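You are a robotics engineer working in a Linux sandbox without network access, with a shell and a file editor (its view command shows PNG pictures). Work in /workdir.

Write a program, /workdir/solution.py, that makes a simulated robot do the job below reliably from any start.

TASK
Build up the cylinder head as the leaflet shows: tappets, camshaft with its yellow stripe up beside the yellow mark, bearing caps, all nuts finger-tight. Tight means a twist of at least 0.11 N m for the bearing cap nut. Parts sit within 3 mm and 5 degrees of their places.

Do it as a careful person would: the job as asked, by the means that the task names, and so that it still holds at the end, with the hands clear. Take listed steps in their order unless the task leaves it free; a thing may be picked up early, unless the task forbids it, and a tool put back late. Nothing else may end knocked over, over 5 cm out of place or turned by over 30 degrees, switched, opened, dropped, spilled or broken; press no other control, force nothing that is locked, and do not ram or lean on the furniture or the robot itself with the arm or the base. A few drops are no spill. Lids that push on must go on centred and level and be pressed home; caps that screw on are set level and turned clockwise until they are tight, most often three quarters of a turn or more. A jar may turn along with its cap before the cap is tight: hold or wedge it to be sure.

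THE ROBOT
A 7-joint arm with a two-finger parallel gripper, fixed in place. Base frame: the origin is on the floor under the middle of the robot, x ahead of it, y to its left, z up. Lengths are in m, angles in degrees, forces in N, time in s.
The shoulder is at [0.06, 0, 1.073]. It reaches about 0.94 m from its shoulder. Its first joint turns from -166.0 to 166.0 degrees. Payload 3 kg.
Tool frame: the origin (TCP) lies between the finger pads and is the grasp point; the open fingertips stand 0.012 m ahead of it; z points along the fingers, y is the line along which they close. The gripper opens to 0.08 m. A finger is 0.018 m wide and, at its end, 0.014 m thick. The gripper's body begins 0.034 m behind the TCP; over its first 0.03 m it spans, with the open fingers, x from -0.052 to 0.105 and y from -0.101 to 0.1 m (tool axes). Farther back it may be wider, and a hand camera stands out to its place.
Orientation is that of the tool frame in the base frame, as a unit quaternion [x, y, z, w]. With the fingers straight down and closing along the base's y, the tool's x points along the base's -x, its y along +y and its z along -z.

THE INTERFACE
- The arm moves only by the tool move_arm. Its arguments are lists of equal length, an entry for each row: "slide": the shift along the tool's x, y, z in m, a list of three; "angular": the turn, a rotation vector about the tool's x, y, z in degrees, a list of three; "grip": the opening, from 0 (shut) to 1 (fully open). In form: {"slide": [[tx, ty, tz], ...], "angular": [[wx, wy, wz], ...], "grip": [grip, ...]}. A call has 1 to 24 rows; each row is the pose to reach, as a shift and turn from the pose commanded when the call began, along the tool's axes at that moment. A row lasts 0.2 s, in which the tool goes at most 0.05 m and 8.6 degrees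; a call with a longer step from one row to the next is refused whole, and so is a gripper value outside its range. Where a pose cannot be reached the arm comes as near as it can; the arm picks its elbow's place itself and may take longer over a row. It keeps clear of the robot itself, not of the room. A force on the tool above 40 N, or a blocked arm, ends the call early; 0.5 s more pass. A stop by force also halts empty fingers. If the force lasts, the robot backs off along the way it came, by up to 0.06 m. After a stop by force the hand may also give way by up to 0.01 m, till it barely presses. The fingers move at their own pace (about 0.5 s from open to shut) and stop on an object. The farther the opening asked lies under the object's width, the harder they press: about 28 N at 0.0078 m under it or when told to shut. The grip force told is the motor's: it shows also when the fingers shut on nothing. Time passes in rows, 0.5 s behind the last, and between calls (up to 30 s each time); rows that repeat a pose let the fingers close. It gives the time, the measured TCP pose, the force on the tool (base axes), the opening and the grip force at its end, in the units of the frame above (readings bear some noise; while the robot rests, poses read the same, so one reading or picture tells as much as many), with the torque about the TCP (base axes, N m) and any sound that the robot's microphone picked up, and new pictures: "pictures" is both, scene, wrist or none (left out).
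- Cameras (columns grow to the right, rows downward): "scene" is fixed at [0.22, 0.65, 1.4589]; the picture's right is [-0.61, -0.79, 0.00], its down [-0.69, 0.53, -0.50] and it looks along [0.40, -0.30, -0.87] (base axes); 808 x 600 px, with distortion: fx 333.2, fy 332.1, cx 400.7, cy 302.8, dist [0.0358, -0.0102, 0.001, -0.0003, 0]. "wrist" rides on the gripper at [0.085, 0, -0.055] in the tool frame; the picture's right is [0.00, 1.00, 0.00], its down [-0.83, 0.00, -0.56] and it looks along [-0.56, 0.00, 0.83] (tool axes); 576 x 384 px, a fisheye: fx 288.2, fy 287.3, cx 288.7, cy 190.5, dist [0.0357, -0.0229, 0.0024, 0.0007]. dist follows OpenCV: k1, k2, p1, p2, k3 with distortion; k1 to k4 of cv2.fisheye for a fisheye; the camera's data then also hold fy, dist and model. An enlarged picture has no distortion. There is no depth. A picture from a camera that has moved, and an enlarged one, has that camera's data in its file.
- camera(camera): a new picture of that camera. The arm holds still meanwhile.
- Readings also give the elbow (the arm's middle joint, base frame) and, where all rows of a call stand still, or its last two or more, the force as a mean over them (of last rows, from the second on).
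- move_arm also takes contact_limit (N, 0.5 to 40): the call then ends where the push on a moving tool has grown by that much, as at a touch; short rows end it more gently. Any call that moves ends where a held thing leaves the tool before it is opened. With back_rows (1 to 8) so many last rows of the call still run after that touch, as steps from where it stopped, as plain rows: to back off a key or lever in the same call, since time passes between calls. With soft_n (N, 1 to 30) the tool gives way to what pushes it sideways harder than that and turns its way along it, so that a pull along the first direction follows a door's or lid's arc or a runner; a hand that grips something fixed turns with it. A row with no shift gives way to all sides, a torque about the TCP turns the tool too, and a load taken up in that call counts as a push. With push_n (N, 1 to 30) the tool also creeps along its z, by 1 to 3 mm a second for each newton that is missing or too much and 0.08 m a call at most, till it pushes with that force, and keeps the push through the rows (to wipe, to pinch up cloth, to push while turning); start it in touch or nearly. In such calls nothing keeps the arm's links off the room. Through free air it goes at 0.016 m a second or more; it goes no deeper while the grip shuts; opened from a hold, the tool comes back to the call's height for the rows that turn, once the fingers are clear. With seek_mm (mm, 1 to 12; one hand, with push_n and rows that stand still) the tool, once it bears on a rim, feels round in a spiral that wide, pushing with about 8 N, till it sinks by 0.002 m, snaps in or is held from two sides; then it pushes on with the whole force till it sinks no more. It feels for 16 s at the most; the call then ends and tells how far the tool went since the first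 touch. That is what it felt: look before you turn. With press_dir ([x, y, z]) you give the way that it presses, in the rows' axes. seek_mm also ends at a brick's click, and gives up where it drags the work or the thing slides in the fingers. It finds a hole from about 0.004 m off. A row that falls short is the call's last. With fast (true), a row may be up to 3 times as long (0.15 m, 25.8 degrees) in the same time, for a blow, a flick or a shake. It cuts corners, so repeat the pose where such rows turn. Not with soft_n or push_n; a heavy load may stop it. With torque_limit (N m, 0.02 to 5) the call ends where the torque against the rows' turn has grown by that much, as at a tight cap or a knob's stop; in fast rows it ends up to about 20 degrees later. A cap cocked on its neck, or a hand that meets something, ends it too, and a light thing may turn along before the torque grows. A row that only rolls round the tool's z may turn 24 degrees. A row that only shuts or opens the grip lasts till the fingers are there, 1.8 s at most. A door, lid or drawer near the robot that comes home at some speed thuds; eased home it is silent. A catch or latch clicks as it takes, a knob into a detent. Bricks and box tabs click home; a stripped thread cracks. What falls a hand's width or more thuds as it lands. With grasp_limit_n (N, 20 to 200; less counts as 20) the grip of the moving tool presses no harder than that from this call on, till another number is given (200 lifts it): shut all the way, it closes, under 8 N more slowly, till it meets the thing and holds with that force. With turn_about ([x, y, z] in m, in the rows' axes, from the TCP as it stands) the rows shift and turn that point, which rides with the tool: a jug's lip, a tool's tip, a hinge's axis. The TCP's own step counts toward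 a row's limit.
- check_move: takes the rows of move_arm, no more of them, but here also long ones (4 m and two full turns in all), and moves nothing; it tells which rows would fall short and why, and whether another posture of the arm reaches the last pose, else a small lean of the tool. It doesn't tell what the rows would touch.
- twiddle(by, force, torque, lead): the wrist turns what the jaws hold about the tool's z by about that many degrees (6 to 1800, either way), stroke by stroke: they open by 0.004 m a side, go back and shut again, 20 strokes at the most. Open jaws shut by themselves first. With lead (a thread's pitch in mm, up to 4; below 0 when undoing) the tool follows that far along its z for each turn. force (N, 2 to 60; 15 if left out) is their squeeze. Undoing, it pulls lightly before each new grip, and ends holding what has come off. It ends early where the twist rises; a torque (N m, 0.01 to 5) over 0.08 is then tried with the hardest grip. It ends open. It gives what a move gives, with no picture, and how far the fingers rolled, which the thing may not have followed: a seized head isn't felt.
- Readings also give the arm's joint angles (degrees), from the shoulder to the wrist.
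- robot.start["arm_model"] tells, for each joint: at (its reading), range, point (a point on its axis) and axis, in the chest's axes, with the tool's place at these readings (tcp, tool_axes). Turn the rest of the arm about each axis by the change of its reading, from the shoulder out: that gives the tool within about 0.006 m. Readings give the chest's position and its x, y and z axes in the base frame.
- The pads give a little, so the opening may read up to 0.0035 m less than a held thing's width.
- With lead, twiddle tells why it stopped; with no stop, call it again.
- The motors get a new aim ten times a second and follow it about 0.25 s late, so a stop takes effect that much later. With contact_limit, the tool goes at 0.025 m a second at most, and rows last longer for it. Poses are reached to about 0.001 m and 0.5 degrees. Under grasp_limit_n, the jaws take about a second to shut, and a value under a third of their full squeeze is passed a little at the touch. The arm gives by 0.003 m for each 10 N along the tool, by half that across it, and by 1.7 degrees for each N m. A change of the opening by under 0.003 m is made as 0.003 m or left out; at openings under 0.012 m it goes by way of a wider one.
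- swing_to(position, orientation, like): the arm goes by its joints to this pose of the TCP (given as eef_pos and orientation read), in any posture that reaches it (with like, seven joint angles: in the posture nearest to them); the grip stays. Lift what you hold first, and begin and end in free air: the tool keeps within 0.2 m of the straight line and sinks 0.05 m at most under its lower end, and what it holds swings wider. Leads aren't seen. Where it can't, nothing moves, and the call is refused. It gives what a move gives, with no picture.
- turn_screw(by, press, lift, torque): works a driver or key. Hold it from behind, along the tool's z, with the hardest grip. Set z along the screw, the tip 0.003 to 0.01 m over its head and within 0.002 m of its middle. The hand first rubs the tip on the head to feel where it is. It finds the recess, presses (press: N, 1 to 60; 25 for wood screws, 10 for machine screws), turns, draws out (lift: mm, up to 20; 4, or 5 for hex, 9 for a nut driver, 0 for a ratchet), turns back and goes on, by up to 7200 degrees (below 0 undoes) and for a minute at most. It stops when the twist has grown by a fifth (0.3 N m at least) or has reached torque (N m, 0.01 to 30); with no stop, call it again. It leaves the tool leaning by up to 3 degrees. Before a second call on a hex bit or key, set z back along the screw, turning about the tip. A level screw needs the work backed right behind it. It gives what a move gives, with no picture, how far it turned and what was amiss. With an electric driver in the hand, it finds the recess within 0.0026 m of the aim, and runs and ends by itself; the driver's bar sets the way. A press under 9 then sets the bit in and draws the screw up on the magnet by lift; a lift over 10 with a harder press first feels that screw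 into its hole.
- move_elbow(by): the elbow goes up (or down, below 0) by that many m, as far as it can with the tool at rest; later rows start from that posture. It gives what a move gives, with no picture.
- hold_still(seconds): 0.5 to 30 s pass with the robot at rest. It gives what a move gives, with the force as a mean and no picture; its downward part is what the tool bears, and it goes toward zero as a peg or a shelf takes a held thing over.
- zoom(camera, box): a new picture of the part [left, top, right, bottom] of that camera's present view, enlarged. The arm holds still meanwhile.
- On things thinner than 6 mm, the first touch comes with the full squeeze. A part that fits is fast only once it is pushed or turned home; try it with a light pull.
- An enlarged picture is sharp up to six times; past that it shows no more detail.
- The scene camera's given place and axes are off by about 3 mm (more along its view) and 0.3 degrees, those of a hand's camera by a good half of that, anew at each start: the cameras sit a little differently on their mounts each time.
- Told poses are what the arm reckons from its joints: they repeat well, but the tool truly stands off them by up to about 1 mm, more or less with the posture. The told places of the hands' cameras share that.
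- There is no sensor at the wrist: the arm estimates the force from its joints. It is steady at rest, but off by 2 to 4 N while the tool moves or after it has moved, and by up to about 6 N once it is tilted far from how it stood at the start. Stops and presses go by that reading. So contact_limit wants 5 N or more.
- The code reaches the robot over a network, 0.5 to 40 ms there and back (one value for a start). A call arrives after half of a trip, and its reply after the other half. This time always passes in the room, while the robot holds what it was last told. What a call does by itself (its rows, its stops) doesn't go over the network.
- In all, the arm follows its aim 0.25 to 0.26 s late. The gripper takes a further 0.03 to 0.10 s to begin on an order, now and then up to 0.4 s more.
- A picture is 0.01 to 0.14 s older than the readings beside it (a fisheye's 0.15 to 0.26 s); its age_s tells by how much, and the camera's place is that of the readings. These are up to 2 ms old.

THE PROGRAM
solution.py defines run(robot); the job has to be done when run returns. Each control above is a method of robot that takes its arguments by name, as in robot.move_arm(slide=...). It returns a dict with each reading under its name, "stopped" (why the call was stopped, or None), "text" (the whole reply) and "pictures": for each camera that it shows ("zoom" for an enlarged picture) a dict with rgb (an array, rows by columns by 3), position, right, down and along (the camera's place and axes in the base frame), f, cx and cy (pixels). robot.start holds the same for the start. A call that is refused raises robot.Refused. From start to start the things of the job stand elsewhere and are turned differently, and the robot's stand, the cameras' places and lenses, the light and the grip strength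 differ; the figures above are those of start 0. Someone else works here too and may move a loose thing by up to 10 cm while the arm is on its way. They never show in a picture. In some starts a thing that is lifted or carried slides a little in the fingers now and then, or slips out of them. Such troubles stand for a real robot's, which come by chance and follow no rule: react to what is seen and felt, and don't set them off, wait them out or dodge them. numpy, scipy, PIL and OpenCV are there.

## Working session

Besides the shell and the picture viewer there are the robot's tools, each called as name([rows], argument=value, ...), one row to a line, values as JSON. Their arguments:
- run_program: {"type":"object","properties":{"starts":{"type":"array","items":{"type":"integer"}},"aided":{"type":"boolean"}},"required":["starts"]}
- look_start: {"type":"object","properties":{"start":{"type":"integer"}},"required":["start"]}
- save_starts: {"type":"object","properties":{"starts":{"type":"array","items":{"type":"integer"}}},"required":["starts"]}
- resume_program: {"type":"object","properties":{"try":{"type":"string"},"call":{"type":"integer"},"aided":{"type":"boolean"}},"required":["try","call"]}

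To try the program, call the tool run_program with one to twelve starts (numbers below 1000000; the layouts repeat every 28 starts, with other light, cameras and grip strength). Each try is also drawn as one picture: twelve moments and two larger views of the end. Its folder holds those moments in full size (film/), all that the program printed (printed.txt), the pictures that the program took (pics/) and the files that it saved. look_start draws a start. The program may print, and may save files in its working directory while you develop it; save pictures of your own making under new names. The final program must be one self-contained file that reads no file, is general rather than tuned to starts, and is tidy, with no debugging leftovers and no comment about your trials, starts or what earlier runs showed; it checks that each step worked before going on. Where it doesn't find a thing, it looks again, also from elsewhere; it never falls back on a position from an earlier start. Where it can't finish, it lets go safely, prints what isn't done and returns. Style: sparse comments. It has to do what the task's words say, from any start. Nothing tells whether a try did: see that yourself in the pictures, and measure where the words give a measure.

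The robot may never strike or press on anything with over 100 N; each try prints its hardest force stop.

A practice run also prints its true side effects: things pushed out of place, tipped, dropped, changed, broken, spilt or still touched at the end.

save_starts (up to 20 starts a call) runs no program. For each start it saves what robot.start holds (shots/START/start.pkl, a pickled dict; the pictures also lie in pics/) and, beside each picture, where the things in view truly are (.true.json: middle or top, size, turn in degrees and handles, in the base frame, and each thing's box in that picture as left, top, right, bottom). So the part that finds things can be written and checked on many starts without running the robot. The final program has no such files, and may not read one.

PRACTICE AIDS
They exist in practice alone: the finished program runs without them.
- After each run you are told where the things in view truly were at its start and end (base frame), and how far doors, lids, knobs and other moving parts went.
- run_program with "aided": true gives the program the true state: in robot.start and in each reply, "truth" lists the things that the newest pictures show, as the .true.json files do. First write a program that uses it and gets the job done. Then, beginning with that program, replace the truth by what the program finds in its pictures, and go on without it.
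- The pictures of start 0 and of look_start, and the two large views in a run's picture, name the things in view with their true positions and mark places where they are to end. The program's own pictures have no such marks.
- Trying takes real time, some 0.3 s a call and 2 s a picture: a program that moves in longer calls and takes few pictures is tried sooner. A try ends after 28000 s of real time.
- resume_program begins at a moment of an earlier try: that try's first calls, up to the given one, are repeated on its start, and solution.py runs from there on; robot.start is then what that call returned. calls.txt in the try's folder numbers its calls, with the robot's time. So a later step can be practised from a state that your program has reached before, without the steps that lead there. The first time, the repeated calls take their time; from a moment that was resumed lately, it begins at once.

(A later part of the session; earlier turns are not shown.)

```bash
cd /workdir && wc -l src/* && cat src/a_base.py src/b_shapes.py
```

```text
  274 src/a_base.py
  153 src/b_shapes.py
  203 src/c_vision.py
  138 src/d_parts.py
  195 src/e_bench.py
  324 src/f_job.py
  104 src/z_dev.py
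 1391 total
"""Builds up the cylinder head: tappets, camshaft, bearing caps and nuts."""
import functools

import cv2
import numpy as np
from scipy.ndimage import gaussian_filter1d
from scipy.spatial.transform import Rotation

MM = 0.001
UP = np.array([0.0, 0.0, 1.0])
SHOULDER = np.array([0.06, 0.0, 1.073])


class Mishap(Exception):
    """A step went wrong and may be tried again."""


class Slipped(Mishap):
    pass


class Unfinished(Exception):
    pass


def rot(axis, degrees):
    return cv2.Rodrigues(np.eye(3)['xyz'.index(axis)] * np.radians(degrees))[0]


def unit(v):
    v = np.asarray(v, float)
    return v / (np.linalg.norm(v, axis=-1, keepdims=True) + 1e-12)


def angle_between(a, b):
    return np.degrees(np.arccos(np.clip(a @ b, -1, 1)))


def turn_onto(a, b):
    """The shortest turn that takes one direction to another."""
    return cv2.Rodrigues(unit(np.cross(a, b)) * np.radians(angle_between(a, b)))[0]


def wrap(angle, period=360.0):
    return (angle + period / 2) % period - period / 2


def heading(v):
    return np.degrees(np.arctan2(v[1], v[0]))


def azimuth(p):
    return heading(p - SHOULDER)


def apart(a, b):
    return np.linalg.norm((np.asarray(a) - b)[..., :2], axis=-1)


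def polar(angle, radius, z):
    return np.r_[SHOULDER[:2], z] + rot('z', angle)[:, 0] * radius


def down(yaw, tilt=0.0, lean=0.0):
    """Fingers down, the camera behind them as seen along yaw; tilt raises the camera's side."""
    return rot('z', yaw) @ np.diag([-1.0, 1.0, -1.0]) @ rot('y', tilt) @ rot('x', lean)


def twist(tool):
    """The tool's yaw against the way from the shoulder, within the range of the last joint."""
    return 47 + wrap(heading([tool.R[1, 1], -tool.R[0, 1]]) - azimuth(tool.p) - 47)


def stretch(tool):
    """How far the wrist is from the shoulder."""
    v = tool.local(SHOULDER) + 0.2067 * UP
    return np.hypot(v[2], np.hypot(v[0], v[1]) - 0.088)


def reachable(tool):
    return 0.27 < stretch(tool) < 0.714 and apart(tool.p, SHOULDER) > 0.3 and -98 < twist(tool) < 202


class Frame:
    def __init__(self, p, R):
        self.p, self.R = np.array(p, float), np.array(R, float)

    def at(self, *x):
        return self.world(np.array(x, float) * MM)

    def world(self, x):
        return x @ self.R.T + self.p

    def local(self, x):
        return (x - self.p) @ self.R

    def moved(self, step):
        """Shifted (m) and turned (rad) along its own axes."""
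        return Frame(self.world(step[:3]), self.R @ Rotation.from_rotvec(step[3:]).as_matrix())

    def raised(self, height):
        return Frame(self.p + UP * height, self.R)

    def turned(self, degrees):
        return Frame(self.p, rot('z', degrees) @ self.R)

    def __matmul__(self, other):
        return Frame(self.world(other.p), self.R @ other.R)

    @property
    def inv(self):
        return Frame(-self.p @ self.R, self.R.T)

    @property
    def yaw(self):
        return heading(self.R[:, 0])

    @property
    def tilt(self):
        return angle_between(self.R[:, 2], UP)


class View:
    """A picture with its camera, corrected by the arm's calibration; screens hide parts of it."""

    def __init__(self, picture, arm=None, screens=()):
        self.picture = picture
        self.rgb = (picture['rgb'] * (arm.white if arm else 1)).astype(np.float32)
        self.screens = list(screens)
        self.f = np.array([picture['f'], picture.get('fy', picture['f'])])
        self.centre = np.array([picture['cx'], picture['cy']])
        self.fisheye = picture['dist'] if picture.get('model') == 'fisheye' else None
        u, _, v = np.linalg.svd(np.array([picture['right'], picture['down'], picture['along']]).T)
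        self.told = Frame(picture['position'], u @ v)
        self.eye = self.told.moved(arm.mount) if arm else self.told

    def project(self, x, eye=None):
        c = (eye or self.eye).local(x)
        if self.fisheye is None:
            return c[..., :2] / np.maximum(c[..., 2:], 1e-6) * self.f + self.centre
        r = np.linalg.norm(c[..., :2], axis=-1, keepdims=True) + 1e-12
        t = np.arctan2(r, c[..., 2:])
        bend = 1 + sum(k * t ** (2 * i + 2) for i, k in enumerate(self.fisheye))
        return c[..., :2] / r * t * bend * self.f + self.centre

    def inside(self, uv):
        return ((uv > 1) & (uv < np.array(self.rgb.shape[1::-1]) - 2)).all(-1)

    def sample(self, x):
        uv = self.project(x).astype(np.float32)
        seen = self.inside(uv)
        for shape, place in self.screens:
            seen[seen] = ~shape.hides(place.local(x[seen]), place.local(self.eye.p))
        return cv2.remap(self.rgb, uv[..., 0], uv[..., 1], cv2.INTER_LINEAR), seen


class Arm:
    def __init__(self, robot):
        self.robot = robot
        self.reply = robot.start
        self.aim = self.pose
        self.opening = min(0.08, self.reply['width'])
        self.held = None
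        self.mount = np.zeros(6)
        self.white = np.ones(3)
        self.lens = robot.camera(camera='wrist')['pictures']['wrist']
        self.camera = self.pose.inv @ View(self.lens).told

    @property
    def pose(self):
        return Frame(self.reply['eef_pos'], Rotation.from_quat(self.reply['orientation']).as_matrix())

    @property
    def width(self):
        return self.reply['width']

    def follow(self, path, **options):
        """Runs through the poses; tells whether the last one was reached."""
        for i in range(0, len(path), 24):
            rows = [self.aim.inv @ f for f in path[i:i + 24]]
            self.reply = self.robot.move_arm(
                slide=[r.p.tolist() for r in rows],
                angular=[Rotation.from_matrix(r.R).as_rotvec(degrees=True).tolist() for r in rows],
                grip=[self.opening / 0.08] * len(rows), **options)
            short = self.reply['stopped'] or 'out of reach' in self.reply['text']
            self.aim = self.pose if short or 'push_n' in options else path[i:i + 24][-1]
            if self.held and (self.width < self.held.kind.least - 3 * MM or 'left the' in str(self.reply['stopped'])):
                lost, self.held = self.held, None
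                raise Slipped(f'a {lost.kind.name} slipped out of the fingers')
            if short:
                return False
        return True

    @staticmethod
    def leg(a, b, step=0.04, swing=False):
        """Poses from a to b, straight or (swing) round the shoulder."""
        yaws = [azimuth(f.p) + twist(f) for f in (a, b)]
        level = rot('z', -yaws[0]) @ a.R
        tip = Rotation.from_matrix(level.T @ rot('z', -yaws[1]) @ b.R).as_rotvec()
        ends = np.array([[azimuth(f.p), apart(f.p, SHOULDER), f.p[2]] for f in (a, b)])
        arc = np.radians(abs(ends[1, 0] - ends[0, 0])) * ends[:, 1].max()
        length = np.hypot(arc, np.linalg.norm(ends[1, 1:] - ends[0, 1:])) if swing else np.linalg.norm(b.p - a.p)
        turn = np.hypot(yaws[1] - yaws[0], np.degrees(np.linalg.norm(tip)))
        n = int(max(1, np.ceil(length / step), np.ceil(turn / max(4, 200 * step))))
        return [Frame(polar(*(ends[0] + (ends[1] - ends[0]) * t)) if swing else a.p + (b.p - a.p) * t,
                      rot('z', yaws[0] + (yaws[1] - yaws[0]) * t) @ level @ Rotation.from_rotvec(tip * t).as_matrix())
                for t in np.arange(1, n + 1) / n]

    def route(self, goal, height):
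        """Up to the height, across and down."""
        over = [Frame(np.r_[f.p[:2], max(f.p[2], height)], f.R) for f in (self.aim, goal)]
        path = self.leg(self.aim, over[0]) + self.leg(*over, swing=True) + self.leg(over[1], goal)
        path = [Frame(f.p + unit(SHOULDER - f.p) * max(0, stretch(f) - 0.714), f.R) for f in path]
        return [f for a, b in zip([self.aim] + path, path) for f in self.leg(a, b, 0.042)]

    def glide(self, path):
        """Moves through free air and settles."""
        if not self.follow(path + path[-1:] * 2):
            raise Mishap('the arm was stopped on its way')
        # Sag and drift are taken into the aim, so that the next move ends where it should.
        drift = self.aim.inv @ self.pose
        self.aim = self.aim.moved(0.6 * np.r_[drift.p, Rotation.from_matrix(drift.R).as_rotvec()])

    def go(self, goal, step=0.04):
        self.glide(self.leg(self.aim, goal, step))

    def spin(self, goal):
        """Rolls the wrist to the goal, in the long rows that a plain roll allows."""
        start, turn = self.aim, twist(goal) - twist(self.aim)
        n = int(abs(turn) / 23) + 1
        path = [start.moved(np.r_[0, 0, 0, 0, 0, -np.radians(turn) * t]) for t in np.arange(1, n + 1) / n]
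        self.follow([Frame(start.p + (goal.p - start.p) * (i + 1) / n, f.R) for i, f in enumerate(path)] + [goal])

    def touch(self, goal, limit=6.0, step=0.002):
        """Moves slowly till the goal or a touch; returns how far above the goal it ended."""
        self.follow(self.leg(self.aim, goal, step) + [goal], contact_limit=limit)
        return self.pose.p[2] - goal.p[2]

    def feel(self, goal):
        """Rests the fingertips on what lies on the way down to the goal; returns their height."""
        self.touch(goal, 5)
        self.follow([self.aim] * 6, push_n=5)
        return self.pose.at(0, 0, 12)[2]

    def seek(self, force=8.0, span=3.0):
        """Feels round for an opening; tells whether one was found."""
        return not self.follow([self.aim] * 3, push_n=force, seek_mm=span, press_dir=(-UP @ self.aim.R).tolist())

    def grip(self, opening):
        self.opening = opening
        return self.follow([self.aim] * 3)

    def release(self, opening):
        self.held = None
        self.grip(opening)

    def viewpoint(self, target, distance, yaw, tilt):
        """The pose that looks at the target, tilted less where the arm can't reach otherwise."""
        poses = [Frame(target - R @ self.camera.world(UP * distance), R) for R in (down(yaw, t) for t in range(tilt, -21, -4))]
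        return next((f for f in poses if reachable(f) and stretch(f) < 0.69), poses[-1])

    def look(self, target=None, half=0.0):
        """A wrist picture, enlarged round the target if one is given."""
        if target is None:
            picture = self.robot.camera(camera='wrist')['pictures']['wrist']
        else:
            wide, eye = View(self.lens), self.pose @ self.camera
            h = np.clip(wide.f[0] * np.arctan2(half, np.linalg.norm(target - eye.p)), 44, 190)
            u, v = np.clip(wide.project(target, eye), h, np.array([575, 383]) - h)
            box = [int(u - h), int(v - h), int(u + h), int(v + h)]
            picture = self.robot.zoom(camera='wrist', box=box)['pictures']['zoom']
        # The camera's place is taken from the tool's, so that what is seen agrees with how the arm moves.
        picture = dict(picture, position=self.pose.world(self.camera.p))
        return View(picture, self, [(finger_shape(self.width), self.pose)])
class Shape:
    """Edges to match in pictures, and convex solids that hide edges. Given in mm, kept in m."""

    def __init__(self, spacing=2.0):
        self.spacing = spacing
        self.points, self.tangents = np.zeros((0, 3)), np.zeros((0, 3))
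        self.barrels, self.solids = [], []

    def line(self, *corners):
        for a, b in zip(np.array(corners[:-1], float), np.array(corners[1:], float)):
            n = max(1, round(np.linalg.norm(b - a) / self.spacing))
            self.points = np.r_[self.points, (a + np.outer((np.arange(n) + 0.5) / n, b - a)) * MM]
            self.tangents = np.r_[self.tangents, np.tile(unit(b - a), (n, 1))]

    @staticmethod
    def spokes(axis, angles):
        u = np.array([0.0, 1.0, 0.0])
        return np.outer(np.cos(angles), u) + np.outer(np.sin(angles), np.cross(axis, u))

    def circle(self, centre, radius, axis=UP, share=1.0):
        n = max(12, round(2 * np.pi * radius * share / self.spacing))
        spokes = self.spokes(axis, (np.arange(n) + 0.5) / n * 2 * np.pi * share)
        self.points = np.r_[self.points, (np.array(centre) + radius * spokes) * MM]
        self.tangents = np.r_[self.tangents, np.cross(axis, spokes)]

    def solid(self, normals, corners):
        self.solids.append((normals, ((normals * corners).sum(1) - 0.15) * MM))

    def box(self, low, high):
        self.solid(np.r_[-np.eye(3), np.eye(3)], np.array([low] * 3 + [high] * 3))

    def barrel(self, a, b, radius, ends=True, sides=True, faces=24):
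        a, b = np.array(a, float), np.array(b, float)
        axis = unit(b - a)
        spokes = self.spokes(axis, np.arange(faces) / faces * 2 * np.pi)
        self.solid(np.r_[spokes, [-axis, axis]], np.r_[a + radius * spokes, [a, b]])
        if ends:
            self.circle(a, radius, axis)
            self.circle(b, radius, axis)
        if sides:
            n = max(1, round(np.linalg.norm(b - a) / self.spacing))
            self.barrels.append(((a + np.outer((np.arange(n) + 0.5) / n, b - a)) * MM, axis, radius * MM))

    def hides(self, points, eye):
        hidden = np.zeros(len(points), bool)
        for normals, offsets in self.solids:
            room, rate = offsets - points @ normals.T, (eye - points) @ normals.T + 1e-12
            enter = np.where(rate < 0, room / rate, 0).max(1)
            hidden |= np.maximum(enter, 0) < np.where(rate > 0, room / rate, 1).min(1)
        return hidden

    def edges(self, frame, eye, screens=()):
        """Points and directions of the edges seen from the eye, in the shape's own frame."""
        local = frame.local(eye)
        points, tangents = [self.points], [self.tangents]
        for spine, axis, radius in self.barrels:
            out = local - spine[0] - axis * ((local - spine[0]) @ axis)
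            c = min(1.0, radius / np.linalg.norm(out))
            for side in (-1, 1):
                points.append(spine + radius * (c * unit(out) + side * np.sqrt(1 - c * c) * np.cross(axis, unit(out))))
                tangents.append(np.tile(axis, (len(spine), 1)))
        points, tangents = np.concatenate(points), np.concatenate(tangents)
        hidden = self.hides(points, local)
        for shape, place in screens:
            hidden |= shape.hides(place.local(frame.world(points)), place.local(eye))
        return points[~hidden], tangents[~hidden]


BORES = {'large tappet': (-129, -29, 71), 'small tappet': (-71, 29, 129)}
SADDLES = (0, -100, 100)
LOBES = (-129, -71, -29, 29, 71, 129)
BOLT_HOLES = [(x, y) for x in (-146, -50, 50, 146) for y in (-46, 46)]
BENCH = 0.74  # usual bench height: only aims the first look
DECK = 0.0845
STUD = 53.5
TRAY = 0.004
HOVER = 0.045
PITCH = 0.00125


def head_shape():
    s = Shape(2.5)
    for x, y, radius in [(x, 0, 16.7) for x in BORES['large tappet']] + [(x, 0, 14.2) for x in BORES['small tappet']]:
        s.circle((x, y, 0), radius)
    for x, y in BOLT_HOLES:
        s.circle((x, y, 0), 5.4)
    s.box((-164, -68, -85), (164, 68, 0))
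    for x in SADDLES:
        s.box((x - 10, -35, 0), (x + 10, 35, 25))
        for y in (-24, 24):
            s.box((x - 5, y - 5, 25), (x + 5, y + 5, 56))
    return s


def tappet_shape(radius):
    s = Shape()
    s.barrel((0, 0, -11.8), (0, 0, 12.5), radius)
    return s


def cap_shape():
    s = Shape()
    x, y, arch = 8.7, 33.6, 12.3
    s.box((-x, -y, -10), (x, y, 9.7))
    s.line((-x, -y, 9.7), (x, -y, 9.7), (x, y, 9.7), (-x, y, 9.7), (-x, -y, 9.7))
    for side in (-1, 1):
        s.line(*[(a * x, b * side, -10) for a, b in ((-1, arch), (-1, y), (1, y), (1, arch), (-1, arch))])
        s.circle((x * side, 0, -10), arch, np.array([1.0, 0, 0]), 0.5)
        for end in (-1, 1):
            s.line((x * side, y * end, -10), (x * side, y * end, 9.7))
            s.circle((0, 24 * side, 10 * end), 5)
    return s


def nut_shape():
    s = Shape(1.0)
    s.barrel((0, 0, -5.5), (0, 0, -4), 8, sides=False)
    s.barrel((0, 0, -4), (0, 0, 5.5), 6.5, ends=False, sides=False, faces=6)
    corners = [rot('z', a)[:, 0] * 7.5 for a in range(0, 361, 60)]
    s.line(*[c + UP * 5.5 for c in corners])
    for c in corners[:6]:
        s.line(c - UP * 4, c + UP * 5.5)
    for z in (-5.5, 5.5):
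        s.circle((0, 0, z), 4.1)
    return s


def camshaft_shape():
    s = Shape(2.5)
    for a, b, radius in [(-178.5, -168.5, 22), (-114, -111, 15.5), (-89, -86, 15.5), (-11, 11, 12), (89, 111, 12)]:
        s.barrel((a, 0, 0), (b, 0, 0), radius)
    s.barrel((-161, 0, 0), (146.5, 0, 0), 10, ends=False)
    s.barrel((-168.5, 0, 0), (-161, 0, 0), 13, ends=False, sides=False)
    s.barrel((-111, 0, 0), (-89, 0, 0), 12, ends=False, sides=False)
    for x in LOBES:
        s.barrel((x - 6, 0, 0), (x + 6, 0, 0), 21, ends=False, sides=False)
        for face in (-6, 6):
            s.circle((x + face * 1.02, 0, 0), 10.1, np.array([1.0, 0, 0]))
    return s


def finger_shape(width):
    s = Shape()
    w = width / MM / 2
    for side in (-1, 1):
        for inner, outer, z0, z1 in [(0, 19, -10, 13), (8, 34, -34, -8)]:
            ys = sorted([side * (w + inner), side * (w + outer)])
            s.box((-11, ys[0], z0), (11, ys[1], z1))
    s.box((-52, -110, -90), (35, 110, -32))
    return s


HEAD, CAMSHAFT = head_shape(), camshaft_shape()
```

```bash
cd /workdir && cat src/c_vision.py src/d_parts.py
```

```text
def edge_pixels(view, frame, points, tangents):
    """Where edges fall in the picture, their normals there, and metres per pixel."""
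    x = frame.world(points)
    uv = view.project(x)
    along = unit(view.project(x + tangents @ frame.R.T * 1e-4) - uv)
    return uv, along[:, ::-1] * [-1, 1], np.linalg.norm(x - view.eye.p, axis=1) / view.f[0]


def find_edges(view, uv, normals, span):
    """Offset and strength of the best colour step within span pixels along each normal."""
    blur = max(1.0, span / 6)
    image = cv2.GaussianBlur(view.rgb, (0, 0), blur)
    offsets = np.linspace(-1.3 * span, 1.3 * span, 27)
    at = (uv[:, None] + normals[:, None] * offsets[:, None]).astype(np.float32)
    profile = cv2.remap(image, at[..., 0], at[..., 1], cv2.INTER_LINEAR, borderMode=cv2.BORDER_REPLICATE)
    step = offsets[1] - offsets[0]
    slope = np.linalg.norm(gaussian_filter1d(profile, 1.0, axis=1, order=1), axis=2) * blur / step
    a, b, c = slope[:, :-2], slope[:, 1:-1], slope[:, 2:]
    merit = np.where((b >= a) & (b > c), b * np.exp(-0.5 * (offsets[1:-1] / span) ** 2), 0)
    pick = np.arange(len(uv)), merit.argmax(1)
    shift = np.clip((a - c)[pick] / (2 * (a - 2 * b + c)[pick] - 1e-9), -0.5, 0.5)
    return offsets[1:-1][pick[1]] + shift * step, np.clip((b[pick] - 1.5) / 3, 0, 1) * (merit[pick] > 0)


def fit(shape, start, views, sigma, spans=(2.5, 1.5, 0.8, 0.5, 0.5), axes=np.eye(3), screens=(), mount=False):
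    """Moves the shape onto the edges in the views; returns its frame and the share of edges found.

    sigma is how far it may be from start: mm along and degrees about the axes. With mount, the
    camera's seat on the hand is fitted as well.
    """
    sigma = np.r_[sigma, [2, 2, 4, 0.3, 0.3, 0.3] if mount else []] * np.tile([MM] * 3 + [np.pi / 180] * 3, 1 + mount)

    def place(x):
        step = x * sigma
        frame = Frame(start.p + axes @ step[:3], Rotation.from_rotvec(axes @ step[3:6]).as_matrix() @ start.R)
        return frame, [v.told.moved(step[6:]) if mount else v.eye for v in views]

    x, share = np.zeros(len(sigma)), 0.0
    for span in spans:
        frame, eyes = place(x)
        nudged = [place(x + 0.01 * e) for e in np.eye(len(x))]
        rows = []
        for i, view in enumerate(views):
            view.eye = eyes[i]
            points, tangents = shape.edges(frame, view.eye.p, list(screens) + view.screens)
            uv, normals, scale = edge_pixels(view, frame, points, tangents)
            seen = view.inside(uv)
            if seen.sum() < 10:
                continue
            points, uv, normals, scale = points[seen], uv[seen], normals[seen], scale[seen]
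            offset, strength = find_edges(view, uv, normals, max(2.0, span * MM / scale.mean()))
            slopes = [((view.project(f.world(points), e[i]) - uv) * normals).sum(1) / 0.01 for f, e in nudged]
            noise = np.maximum(0.3 * span * MM / scale, 0.5)
            rows.append(np.c_[np.array([offset] + slopes).T / noise[:, None], strength])
        if not rows:
            return start, 0.0
        rows = np.concatenate(rows)
        offset, slopes, strength = rows[:, 0], rows[:, 1:-1], rows[:, -1]
        step = np.zeros(len(x))
        for _ in range(6):
            weight = strength / (1 + (offset - slopes @ step) ** 2) * 30 * len(views) / len(rows)
            step = np.linalg.solve(slopes.T * weight @ slopes + np.eye(len(x)), slopes.T * weight @ offset - x)
        x += step
        share = np.mean(strength * np.exp(-((offset - slopes @ step) / 2) ** 2))
    return place(x)[0], (x[6:] * sigma[6:] if mount else share)


def scan(shape, frames, view, reach, grain, screens=()):
    """Slides the shape level from each frame; returns (score, frame) pairs, the best first."""
    distance = np.linalg.norm(frames[0].p - view.eye.p)
    blur = max(0.8, 0.6 * grain * view.f[0] / distance)
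    image = cv2.GaussianBlur(view.rgb, (0, 0), blur)
    gx, gy = (cv2.Sobel(image, cv2.CV_32F, *d, scale=blur / 8) for d in ((1, 0), (0, 1)))
    tensor = np.dstack([(gx * gx).sum(2), (gx * gy).sum(2), (gy * gy).sum(2)])
    steps = np.arange(-round(reach / grain), round(reach / grain) + 1) * grain
    shifts = np.array([(x, y, 0) for x in steps for y in steps])
    found = []
    for frame in frames:
        points, tangents = shape.edges(frame, view.eye.p, list(screens) + view.screens)
        if len(points) < 20:
            continue
        uv, n, _ = edge_pixels(view, frame, points, tangents)
        at = (uv + (view.project(frame.p + shifts) - view.project(frame.p))[:, None]).astype(np.float32)
        t = cv2.remap(tensor, at[..., 0], at[..., 1], cv2.INTER_LINEAR)
        across = np.abs(t[..., 0] * n[:, 0] ** 2 + 2 * t[..., 1] * n[:, 0] * n[:, 1] + t[..., 2] * n[:, 1] ** 2)
        total = t[..., 0] + t[..., 2] + 1e-6
        scores = ((across / total) ** 3 * np.sqrt(total) / (np.sqrt(total) + 4)).mean(1)
        found.append((scores.max(), Frame(frame.p + shifts[scores.argmax()], frame.R)))
    return sorted(found, key=lambda f: -f[0])


class Plan:
    """The views laid flat on a level plane, seen from above."""

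    def __init__(self, views, centre, half, grain):
        self.grain = grain
        steps = np.arange(-round(half / grain), round(half / grain) + 1) * grain
        self.points = centre + np.stack([*np.meshgrid(steps, steps), np.zeros((len(steps),) * 2)], -1)
        self.rgb = np.zeros(self.points.shape, np.float32)
        nearest = np.full(self.points.shape[:2], np.inf)
        for view in views:
            rgb, seen = view.sample(self.points)
            distance = apart(self.points, view.eye.p)
            take = seen & (distance < nearest)
            self.rgb[take], nearest[take] = rgb[take], distance[take]
        self.seen = np.isfinite(nearest)

    def match(self, image, paint, half, yaws):
        """Best (score, frame) of a pattern; paint gives its values and extent from x and y in mm."""
        n = round(half / self.grain)
        x, y = np.meshgrid(*[np.arange(-n, n + 1) * self.grain / MM] * 2)
        image = cv2.copyMakeBorder(image.astype(np.float32), n, n, n, n, cv2.BORDER_REPLICATE)
        best = (-1.0, None)
        for yaw in yaws:
            c, s = rot('z', yaw)[:2, 0]
            values, extent = paint(c * x + s * y, c * y - s * x)
            extent = extent.astype(np.float32)
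            values = cv2.GaussianBlur(values.astype(np.float32), (0, 0), 0.7)
            values = (values - (values * extent).sum() / extent.sum()) * extent
            cross, mean, square = (cv2.matchTemplate(a, b, cv2.TM_CCORR)
                                   for a, b in ((image, values), (image, extent), (image * image, extent)))
            spread = np.maximum(square - mean ** 2 / extent.sum(), 0) + 0.003 * extent.sum()
            score = cross / np.sqrt(spread * (values ** 2).sum())
            at = np.unravel_index(score.argmax(), score.shape)
            if score[at] > best[0]:
                best = (score[at], Frame(self.points[at], rot('z', yaw)))
        return best


def saturation(rgb):
    return (rgb.max(-1) - rgb.min(-1)) / (rgb.max(-1) + 12)


def yellowness(rgb):
    return (rgb[..., :2].min(-1) - rgb[..., 2]) / (rgb.max(-1) + 12)


def paint_head(x, y):
    values = np.where((abs(x) < 163) & (abs(y) < 66), 1.0, 0.4)
    for hx, hy, radius in [(x, 0, 15) for x in LOBES] + [(x, y, 5) for x, y in BOLT_HOLES]:
        values[np.hypot(x - hx, y - hy) < radius] = 0
    return values, (abs(x) < 172) & (abs(y) < 74)


def paint_camshaft(x, y):
    values = np.where((abs(y) < 10) & (abs(x + 7) < 154), 0.0, 0.4)
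    for middle, half, radius in [(x, 6, 15) for x in LOBES] + [(-172, 8, 20), (-100, 14, 13), (0, 11, 12), (100, 11, 12)]:
        values[(abs(x - middle) < half) & (abs(y) < radius)] = 1
    return values, (abs(x + 16) < 170) & (abs(y) < 16)


def paint_leaflet(x, y):
    return (abs(x) < 220) & (y > 0), (abs(x) < 260) & (abs(y) < 25)


def chroma(rgb):
    return rgb / (rgb.sum(-1, keepdims=True) + 1)


def covers(view, point):
    """Whether the view shows all round the point."""
    return view.sample(point + np.array([[(x, y, 0) for x in (-0.02, 0.02) for y in (-0.02, 0.02)]]))[1].all()


def blobs(plan, kind, region):
    """Points where a patch has the kind's colour and its surroundings have not, the clearest first."""
    mask = (kind.colour(plan.rgb) * plan.seen).astype(np.float32)
    radius = np.sqrt(kind.half[0] * kind.half[1]) / plan.grain
    score = cv2.GaussianBlur(mask, (0, 0), 0.6 * radius) - cv2.GaussianBlur(mask, (0, 0), 1.5 * radius)
    peaks = region & (score > 0.14) & (score == cv2.dilate(score, np.ones((2 * round(1.2 * radius) + 1,) * 2, np.uint8)))
    return plan.points[peaks][np.argsort(-score[peaks])]


def has_colour(kind, frame, view):
    dome = np.array([rot('z', a) @ rot('y', b) @ UP for a in range(0, 360, 30) for b in (35, 55)])
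    rgb, seen = view.sample(frame.world(dome[None] @ frame.R * kind.half * 0.9))
    return ((brass(rgb) if kind is NUT else saturation(rgb) < 0.3) * seen).mean() > 0.35


def match_part(kind, guess, view, reach, toppled=True, screens=()):
    """Fits a part that rests near the guess, on the same floor; returns its frame and the share of edges found."""
    floor = np.r_[guess.p[:2], guess.p[2] - kind.depth(guess)]
    best = (guess, 0.0)
    for i, (rest, period) in enumerate(kind.rests):
        if i and (not toppled or i == 1 and best[1] > 0.8):
            break
        resting = Frame(floor, rest)
        frames = [resting.raised(kind.depth(resting)).turned(a) for a in range(0, period, 10)]
        for _, found in scan(kind.shape, frames, view, reach, 0.001 if kind is NUT else 0.0015, screens)[:1 + (period > 180)]:
            frame, share = fit(kind.shape, found, [view], (2, 2, 0, 0, 0, 8 * (period > 10)), (1.5, 0.8, 0.5, 0.5), screens=screens)
            share = (share - 0.04 * (i > 0)) * has_colour(kind, frame, view)
            best = max(best, (frame, share), key=lambda f: f[1])
    return best


def ring_strength(kind, frame, view):
    """How clearly the end that the frame's z points to shows the fine ring of a tappet's top."""
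    radii = kind.half[0] - np.arange(1.2, 5.2, 0.08) * MM
    spokes = np.array([rot('z', a)[:, 0] for a in range(0, 360, 3)])
    rgb, seen = view.sample(frame.world(spokes[:, None] * radii[:, None] + UP * kind.half[2]))
    grey = np.log(cv2.blur(rgb.mean(2), (1, 5)) + 10)
    line = abs(gaussian_filter1d(grey, 0.7, axis=1) - gaussian_filter1d(grey, 3, axis=1))
    return np.percentile(line[:, 8:26].max(1) / (np.median(line[:, 28:]) + 1e-3) * seen.all(1), 70)
def silver(rgb):
    return np.clip((0.3 - saturation(rgb)) / 0.12, 0, 1) * np.clip((rgb.max(-1) - 60) / 25, 0, 1)


def black(rgb):
    return np.clip((0.4 - saturation(rgb)) / 0.15, 0, 1) * np.clip((85 - rgb.max(-1)) / 25, 0, 1)


def brass(rgb):
    return np.clip((yellowness(rgb) - 0.22) / 0.12, 0, 1)


class Kind:
    """half is the half size and corner the rounding seen from above (mm); turn is the symmetry."""

    def __init__(self, name, shape, colour, half, corner, turn, tip):
        self.name, self.shape, self.colour, self.turn = name, shape, colour, turn
        self.half, self.corner, self.tip = np.array(half) * MM, corner * MM, tip * MM
        self.least = 13 * MM if turn == 60 else 2 * self.half[0]
        self.size = np.linalg.norm(self.half)
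        side = rot('y', 99) @ rot('z', 30) if turn == 60 else rot('y', 90)
        self.rests = [(np.eye(3), turn)] + ([(side, 180)] if turn == 10 else [(side, 360), (rot('y', 180), turn)])

    def depth(self, frame):
        """How far the part reaches below its middle."""
        up = frame.R[2]
        if self is CAP:
            return abs(up) @ self.half
        top = self.least / 2
        return max(np.hypot(*up[:2]) * radius - up[2] * z for radius, z in ((top, self.half[2]), (self.half[0], -self.half[2])))

    def faces(self, frame, closing):
        """The direction in which fingers closing this way would come to hold the part, and its width there."""
        y = closing @ frame.R
        if self is CAP:
            ways = list(zip(np.eye(3), 2 * self.half))
        elif self is NUT and frame.tilt < 30:
            ways = [(rot('z', a)[:, 1], self.least) for a in (0, 60, 120)]
        else:
            ways = [(unit(y * [1, 1, 0]), 2 * self.half[0]), (UP, 2 * self.half[2])]
        axis, width = max(ways, key=lambda way: abs(way[0] @ y))
        return frame.R @ axis * np.sign(axis @ y), width


LARGE = Kind('large tappet', tappet_shape(16.4), silver, (16.5, 16.5, 13), 16.5, 10, 3)
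SMALL = Kind('small tappet', tappet_shape(13.9), black, (14, 14, 13), 14, 10, 3)
CAP = Kind('bearing cap', cap_shape(), silver, (9, 34, 10), 0, 180, 0)
NUT = Kind('nut', nut_shape(), brass, (8, 8, 5.5), 8, 60, -1)
SHAFT = Kind('camshaft', CAMSHAFT, silver, (10, 22, 22), 0, 360, 0)
COUNTS = {LARGE: 3, SMALL: 3, CAP: 3, NUT: 6}


class Part:
    def __init__(self, kind, frame):
        self.kind, self.frame = kind, frame
        self.tried = []

    @property
    def blocks(self):
        if self.kind is SHAFT:
            level = Frame(self.frame.p, rot('z', self.frame.yaw))
            spans = [(-179, -161, 22), (-161, 147, 12), (-114, -86, 15.5)] + [(x - 6, x + 6, 22) for x in LOBES]
            return [Block(Frame(self.frame.at((a + b) / 2, 0, 0), level.R @ rot('y', 90)),
                          (-r, -r, (a - b) / 2), (r, r, (b - a) / 2), r * MM) for a, b, r in spans]
        return [Block(self.frame, -self.kind.half / MM, self.kind.half / MM, self.kind.corner)]


class Block:
    """An obstacle: a box in a frame, given in mm, with rounded upright corners."""

    def __init__(self, frame, low, high, corner=0.0):
        low, high = np.array(low, float), np.array(high, float)
        self.frame = Frame(frame.at(*(low + high) / 2), frame.R)
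        self.half, self.corner = (high - low) / 2 * MM - [corner, corner, 0], corner

    def distance(self, points):
        def outside(a, b):
            return np.hypot(np.maximum(a, 0), np.maximum(b, 0)) + np.minimum(np.maximum(a, b), 0)

        q = abs(self.frame.local(points)) - self.half
        return outside(outside(q[..., 0], q[..., 1]) - self.corner, q[..., 2])


def skin(low, high, spacing):
    """Points on the faces of a box given in mm."""
    grid = np.stack(np.meshgrid(*[np.linspace(a, b, int((b - a) / spacing) + 2) for a, b in zip(low, high)]), -1)
    return grid[((grid == low) | (grid == high)).any(-1)] * MM


BODY = np.concatenate([skin((-26, -102, -100), (26, 102, -34), 16), skin((-53, -20, -90), (-26, 20, -40), 16),
                       skin((62, -22, -90), (106, 22, -36), 16), skin((-75, -75, -280), (75, 75, -115), 45)])


@functools.lru_cache
def hand_points(opening):
    w = opening / MM / 2
    finger = np.concatenate([skin((-9, w, -4), (9, w + 15, 12), 7), skin((-10, w + 4, -16), (10, w + 22, -4), 9),
                             skin((-10, w + 14, -34), (10, w + 32, -16), 9)])
    return np.concatenate([finger, finger * [1, -1, 1], BODY])


def clearance(tool, points, blocks):
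    near = [b for b in blocks if b.distance(tool.p) < 0.2]
    return min([0.05] + [b.distance(tool.world(points)).min() for b in near])


class Grasp:
    """A way to take a part with the fingers closing level. It is final if the part can be fitted from it."""

    def __init__(self, part, yaw, tilt, shift=0.0, rise=0.0):
        kind, frame, R = part.kind, part.frame, down(yaw, tilt)
        self.part, self.way = part, (yaw, tilt, shift, rise)
        axis, self.width = kind.faces(frame, R[:, 1])
        self.skew = angle_between(axis, R[:, 1])
        self.opening = min(0.08, self.width + (16 + 0.8 * self.skew * (kind is CAP)) * MM)
        point, lined_up = frame.at(0, shift, 0), turn_onto(axis, R[:, 1])
        self.closed = Frame(point + lined_up @ (frame.p - point), lined_up @ frame.R)
        self.lean = angle_between(self.closed.R[:, 2], -R[:, 2])
        self.final = self.lean < 7 and not shift and (kind is not CAP or self.width > 0.06)
        if self.final:
            self.tool = Frame(point - R[:, 2] * (kind.tip + (12 + rise) * MM), R)
        else:
            pad = R @ [-4 * MM * np.clip(tilt / 20, -1, 1), 0, 6 * MM]
            lowest = R[2, 2] * 12 * MM - abs(R[2, 0]) * 9 * MM
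            tip = max(kind.tip - 8 * MM, 3.5 * MM - kind.depth(frame)) + rise * MM
            self.tool = Frame(point + [-pad[0], -pad[1], tip - lowest], R)


def grasps(part):
    kind = part.kind
    level = min(part.frame.R.T, key=lambda axis: round(abs(axis[2]), 2))
    for yaw in heading(level) + np.arange(0, 360, 10):
        for tilt in (0, 10, -10, 20, -20, 30, 40):
            grasp = Grasp(part, yaw, tilt)
            narrow = kind is CAP and grasp.width < 0.06
            if grasp.skew < (25 if narrow or kind is NUT else 8 if kind is CAP else 15):
                yield grasp
                yield from (Grasp(part, yaw, tilt, shift) for shift in (-18, 18) if narrow)
```

```bash
cd /workdir && cat src/e_bench.py
```

```text
class Bench:
    """What lies where, as found with the wrist camera."""

    def __init__(self, arm):
        self.arm = arm
        self.level = BENCH
        self.head = None
        self.views = []
        self.fixed = []
        self.loose = []
        self.fitted = []

    def blocks(self, but=None):
        return self.fixed + [b for part in self.loose + self.fitted if part is not but for b in part.blocks]

    def travel(self, goal):
        """Goes to the goal by the lowest route that is clear."""
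        points, blocks = hand_points(max(self.arm.opening, self.arm.width)), self.blocks()
        for height in (0.19, 0.24, 0.31):
            route = self.arm.route(goal, self.level + height)
            aloft = [f for f in route if f.p[2] > self.level + height - MM]
            if self.head and all(clearance(f, points, blocks) > 0.015 for f in aloft):
                break
        self.arm.glide(route)

    def sweep(self, azimuths):
        if abs(azimuths[0] - azimuth(self.arm.pose.p)) > abs(azimuths[-1] - azimuth(self.arm.pose.p)):
            azimuths = azimuths[::-1]
        views = []
        for angle in azimuths:
            self.travel(self.arm.viewpoint(polar(angle, 0.6, self.level), 0.43, angle + 90, 24))
            views.append(self.arm.look())
        return views

    def plan(self, height, grain, screens=()):
        views = [View(v.picture, self.arm, v.screens + list(screens)) for v in self.views]
        centre = self.head.p if self.head else SHOULDER
        return Plan(views, np.r_[centre[:2], self.level + height], 0.75 if self.head else 0.95, grain)

    def find_head(self):
        for azimuths in (range(-40, 96, 27), range(-148, -66, 27), range(122, 150, 27)):
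            self.views += self.sweep(list(azimuths))
            plan = self.plan(DECK, 0.004)
            score, rough = plan.match(plan.rgb.mean(2) / 255, paint_head, 0.19, range(0, 180, 3))
            if score > 0.3 and self.measure_head(rough):
                return
        raise Unfinished('the cylinder head was not found')

    def measure_head(self, rough):
        """Fits the head, and with it the camera's seat on the hand, in views from all round."""
        arm, facing = self.arm, azimuth(rough.p)
        self.travel(arm.viewpoint(rough.p, 0.3, facing, 30))
        first = arm.look(rough.p, 0.19)
        guesses = [rough.raised(dz * MM).turned(a + flip)
                   for dz in range(-30, 31, 6) for a in range(-4, 5, 2) for flip in (0, 180)]
        fits = [fit(HEAD, f, [first], (3, 3, 6, 0, 0, 2)) for _, f in scan(HEAD, guesses, first, 0.02, 0.002)[:4]]
        head, share = max(fits, key=lambda f: f[1])
        mark = first.sample(head.world(np.array([[(-163, y, 6) for y in range(-54, -32, 3)]]) * MM))[0]
        if share < 0.4 or yellowness(mark).mean() < 0.15:
            return False
        views = []
        for x, turn, tilt in ((-80, -80, 0), (80, 10, 34), (80, 100, 0), (-80, 190, 30)):
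            arm.go(arm.viewpoint(head.at(x, 0, 0), 0.2 if tilt else 0.185, facing + turn, tilt))
            views.append(arm.look(head.at(x, 0, 0), 0.1))
        head, arm.mount = fit(HEAD, head, views + [first], (3, 3, 3, 0, 0, 1), mount=True)
        stud = Frame(head.at(0, -24, STUD + 12), down(facing + 90)).moved(np.r_[0, 7 * MM, 0, 0, 0, 0])
        arm.opening = 0
        arm.glide(arm.route(stud.raised(0.008), stud.p[2] + 0.04))
        error = arm.feel(stud.raised(-0.008)) - head.at(0, 0, STUD)[2]
        arm.go(arm.aim.raised(0.03))
        if abs(error) < 0.006:
            head, arm.mount = fit(HEAD, head.raised(error), views + [first], (3, 3, 0, 0, 0, 1), (1.5, 0.8, 0.5, 0.5), mount=True)
        head, share = fit(HEAD, head, views[::2], (1, 1, 0, 0, 0, 0.1), (0.6, 0.5))
        deck = first.sample(head.world(np.array([[(x, y, 0) for x in range(-135, 136, 9)] for y in (-52, 52)]) * MM))[0]
        grey = np.median(deck.reshape(-1, 3), axis=0)
        arm.white = arm.white * grey.mean() / grey
        self.head, self.level = head, head.p[2] - DECK
        self.fixed = [Block(head, (-166, -70, -90), (166, 70, 0)), Block(head, (-135, -82, -90), (135, 82, -10)),
                      Block(head, (-172, -60, -30), (-155, -25, 8))]
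        self.fixed += [Block(head, (-164, y - 3, 0), (164, y + 3, 6)) for y in (-63, 63)]
        self.fixed += [Block(head, (x - 3, -66, 0), (x + 3, 66, 6)) for x in (-161, 161)]
        self.fixed += [Block(head, (x - 9, -34, 0), (x + 9, 34, 24.5)) for x in SADDLES]
        self.fixed += [Block(head, (x - 4, y - 4, 0), (x + 4, y + 4, 54.5), 4 * MM) for x in SADDLES for y in (-24, 24)]
        return share > 0.4

    def survey(self):
        """Finds the bare bench, the leaflet, the camshaft and the small parts."""
        plan = self.plan(0, 0.005, [(HEAD, self.head)])
        gap = self.fixed[0].distance(plan.points)
        self.tint = np.median(chroma(plan.rgb[plan.seen & (gap > 0.03) & (gap < 0.15)]), axis=0)
        facing = azimuth(self.head.p) - 90
        paper = plan.rgb.min(2) / 255 * (saturation(plan.rgb) < 0.3)
        paper *= (gap < 0.45) & (apart(plan.points, SHOULDER) > apart(self.head.p, SHOULDER))
        score, edge = plan.match(paper, paint_leaflet, 0.27, facing + np.arange(-60, 61, 3))
        if score > 0.5:
            self.fixed.append(Block(Frame(edge.p, edge.R @ rot('x', -22)), (-230, 0, 0), (230, 100, 300)))
        self.bare = plan.points, plan.seen & self.ground(plan.rgb)[0]
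        self.find_shaft()
        for kind in COUNTS:
            self.search(kind)

    def find_shaft(self):
        plan = self.plan(0.035, 0.003)
        score, rough = plan.match(plan.rgb.mean(2) / 255, paint_camshaft, 0.19, range(0, 360, 3))
        self.loose = [p for p in self.loose if p.kind is not SHAFT]
        if score > 0.35:
            self.loose.append(Part(SHAFT, rough.raised(-0.006)))

    def missing(self, kind):
        return COUNTS[kind] - sum(p.kind is kind for p in self.loose + self.fitted)

    def search(self, kind):
        """Looks closer at the likely spots of the last sweep till no part of this kind is missing."""
        spots = self.spots(self.plan(2 * kind.half[2], 0.002, [(HEAD, self.head)]), kind)
        for _ in range(4):
            spots = [p for p in spots if all(b.distance(p) > 0.004 for b in self.blocks())]
            if not spots or self.missing(kind) <= 0:
                return
            centre = np.mean([p for p in spots[:COUNTS[kind] + 1] if apart(p, spots[0]) < 0.17], axis=0)
            self.inspect(centre)
            spots = [p for p in spots if apart(p, centre) > 0.12]

    def inspect(self, centre, turn=0):
        """Looks down on a patch of the bench and notes the parts there."""
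        arm, centre = self.arm, np.r_[centre[:2], self.level + 0.01]
        self.travel(arm.viewpoint(centre, 0.33, azimuth(centre) + turn, 30))
        view = arm.look(centre, 0.19)
        view.screens += [(HEAD, self.head)]
        self.loose = [p for p in self.loose if p.kind is SHAFT or not covers(view, p.frame.p)]
        hits = []
        for kind in COUNTS:
            plan = Plan([view], np.r_[centre[:2], self.level + 2 * kind.half[2]], 0.25, 0.0015)
            for spot in self.spots(plan, kind)[:COUNTS[kind] + 6]:
                hits.append((kind, *match_part(kind, self.standing(kind, spot, view), view, 0.012)))
        for kind, frame, share in sorted(hits, key=lambda hit: -hit[2]):
            if share > 0.5 and self.missing(kind) > 0 and all(b.distance(frame.p) > 0.003 for b in self.blocks()):
                self.loose.append(Part(kind, frame))

    def ground(self, rgb):
        """Which colours are the bench's, and which a tray's."""
        off = np.linalg.norm(chroma(rgb) - self.tint, axis=-1)
        return off < 0.05, (off > 0.07) & (saturation(rgb) > 0.35)

    def spots(self, plan, kind):
        """Patches of the kind's colour amid bench or tray."""
        window = (2 * round((kind.size + 0.02) / plan.grain) + 1,) * 2
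        amid = cv2.blur((np.any(self.ground(plan.rgb), axis=0) * plan.seen).astype(np.float32), window)
        amid = amid > 0.55 * cv2.blur(plan.seen.astype(np.float32), window)
        return blobs(plan, kind, amid & (abs(apart(plan.points, SHOULDER) - 0.62) < 0.34) & (apart(plan.points, self.head.p) < 0.55))

    def standing(self, kind, spot, view):
        """The frame of a part that stands at the spot, on the bare bench or in a tray."""
        ring = np.array([[rot('z', a)[:, 0] * k for a in range(0, 360, 10)] for k in (0.8, 1.1, 1.4)])
        rgb, seen = view.sample(np.r_[spot[:2], self.level] + ring * (kind.size + 0.004))
        bench, tray = (mask[seen].sum() for mask in self.ground(rgb))
        return Frame(np.r_[spot[:2], self.level + TRAY * (tray > bench) + kind.half[2]], np.eye(3))

    def measure_shaft(self, rough):
        """The camshaft's frame, its z through the stripe, or None if it isn't near the rough one."""
        arm, screens = self.arm, [(HEAD, self.head)]
        level = Frame(rough.p, rot('z', rough.yaw))
        across = azimuth(level.p) + wrap(level.yaw + 90 - azimuth(level.p), 180)
        self.travel(arm.viewpoint(level.at(-16, 0, 0), 0.3, across, 32))
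        views = [arm.look(level.at(-16, 0, 0), 0.19)]
        guesses = [level.turned(a).raised(dz * MM) for a in np.arange(-4, 4.1, 1) for dz in (-8, 0, 8)]
        guesses = [level] + [f for _, f in scan(CAMSHAFT, guesses, views[0], 0.016, 0.002, screens)[:3]]
        frame, share = max((fit(CAMSHAFT, f, views, (3, 3, 4, 0, 2, 2), (1.5, 0.8, 0.5, 0.5), level.R, screens) for f in guesses),
                           key=lambda f: f[1])
        if share < 0.42:
            return None
        arm.go(arm.viewpoint(frame.at(-150, 0, 0), 0.22, across, 32))
        views.append(arm.look(frame.at(-140, 0, 0), 0.06))
        frame, share = fit(CAMSHAFT, frame, views, (2, 2, 4, 0, 2, 1), (1.5, 0.8, 0.5), level.R, screens)
        angles = np.arange(-85, 85.1, 0.5)
        rim = np.array([[rot('x', a) @ (x * MM, 0, 22.3 * MM) for a in angles] for x in (-175.5, -173.5, -171.5)])
        yellow = yellowness(views[1].sample(frame.world(rim))[0]).mean(0)
        stripe = yellow > max(0.35, 0.5 * yellow.max())
        roll = angles[stripe].mean() if stripe.sum() > 8 else 179.0
        return Frame(frame.p, frame.R @ rot('x', roll)) if share > 0.42 else None

    def room(self, tool, opening, but=None):
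        """How clear the hand is of everything at this pose; below zero if it can't be there."""
        points = hand_points(opening)
        if (not reachable(tool) or not reachable(tool.raised(HOVER))
                or tool.world(points)[:, 2].min() < self.level + 0.002 or tool.world(BODY)[:, 2].min() < self.level + 0.015):
            return -1.0
        return clearance(tool, points, self.blocks(but))

    def free_spots(self, near):
        """Bare spots of the bench with room for the hand, the handiest first."""
        points, bare = self.bare
        bare = cv2.morphologyEx(bare.astype(np.uint8), cv2.MORPH_CLOSE, np.ones((3, 3), np.uint8))
        points = points[(cv2.distanceTransform(bare, cv2.DIST_L2, 3) > 11) & (abs(apart(points, SHOULDER) - 0.57) < 0.17)][::7]
        room = np.min([b.distance(points + UP * 0.03) for b in self.blocks()], axis=0)
        return points[np.argsort(apart(points, near) - 10 * np.minimum(room, 0.13))]
```

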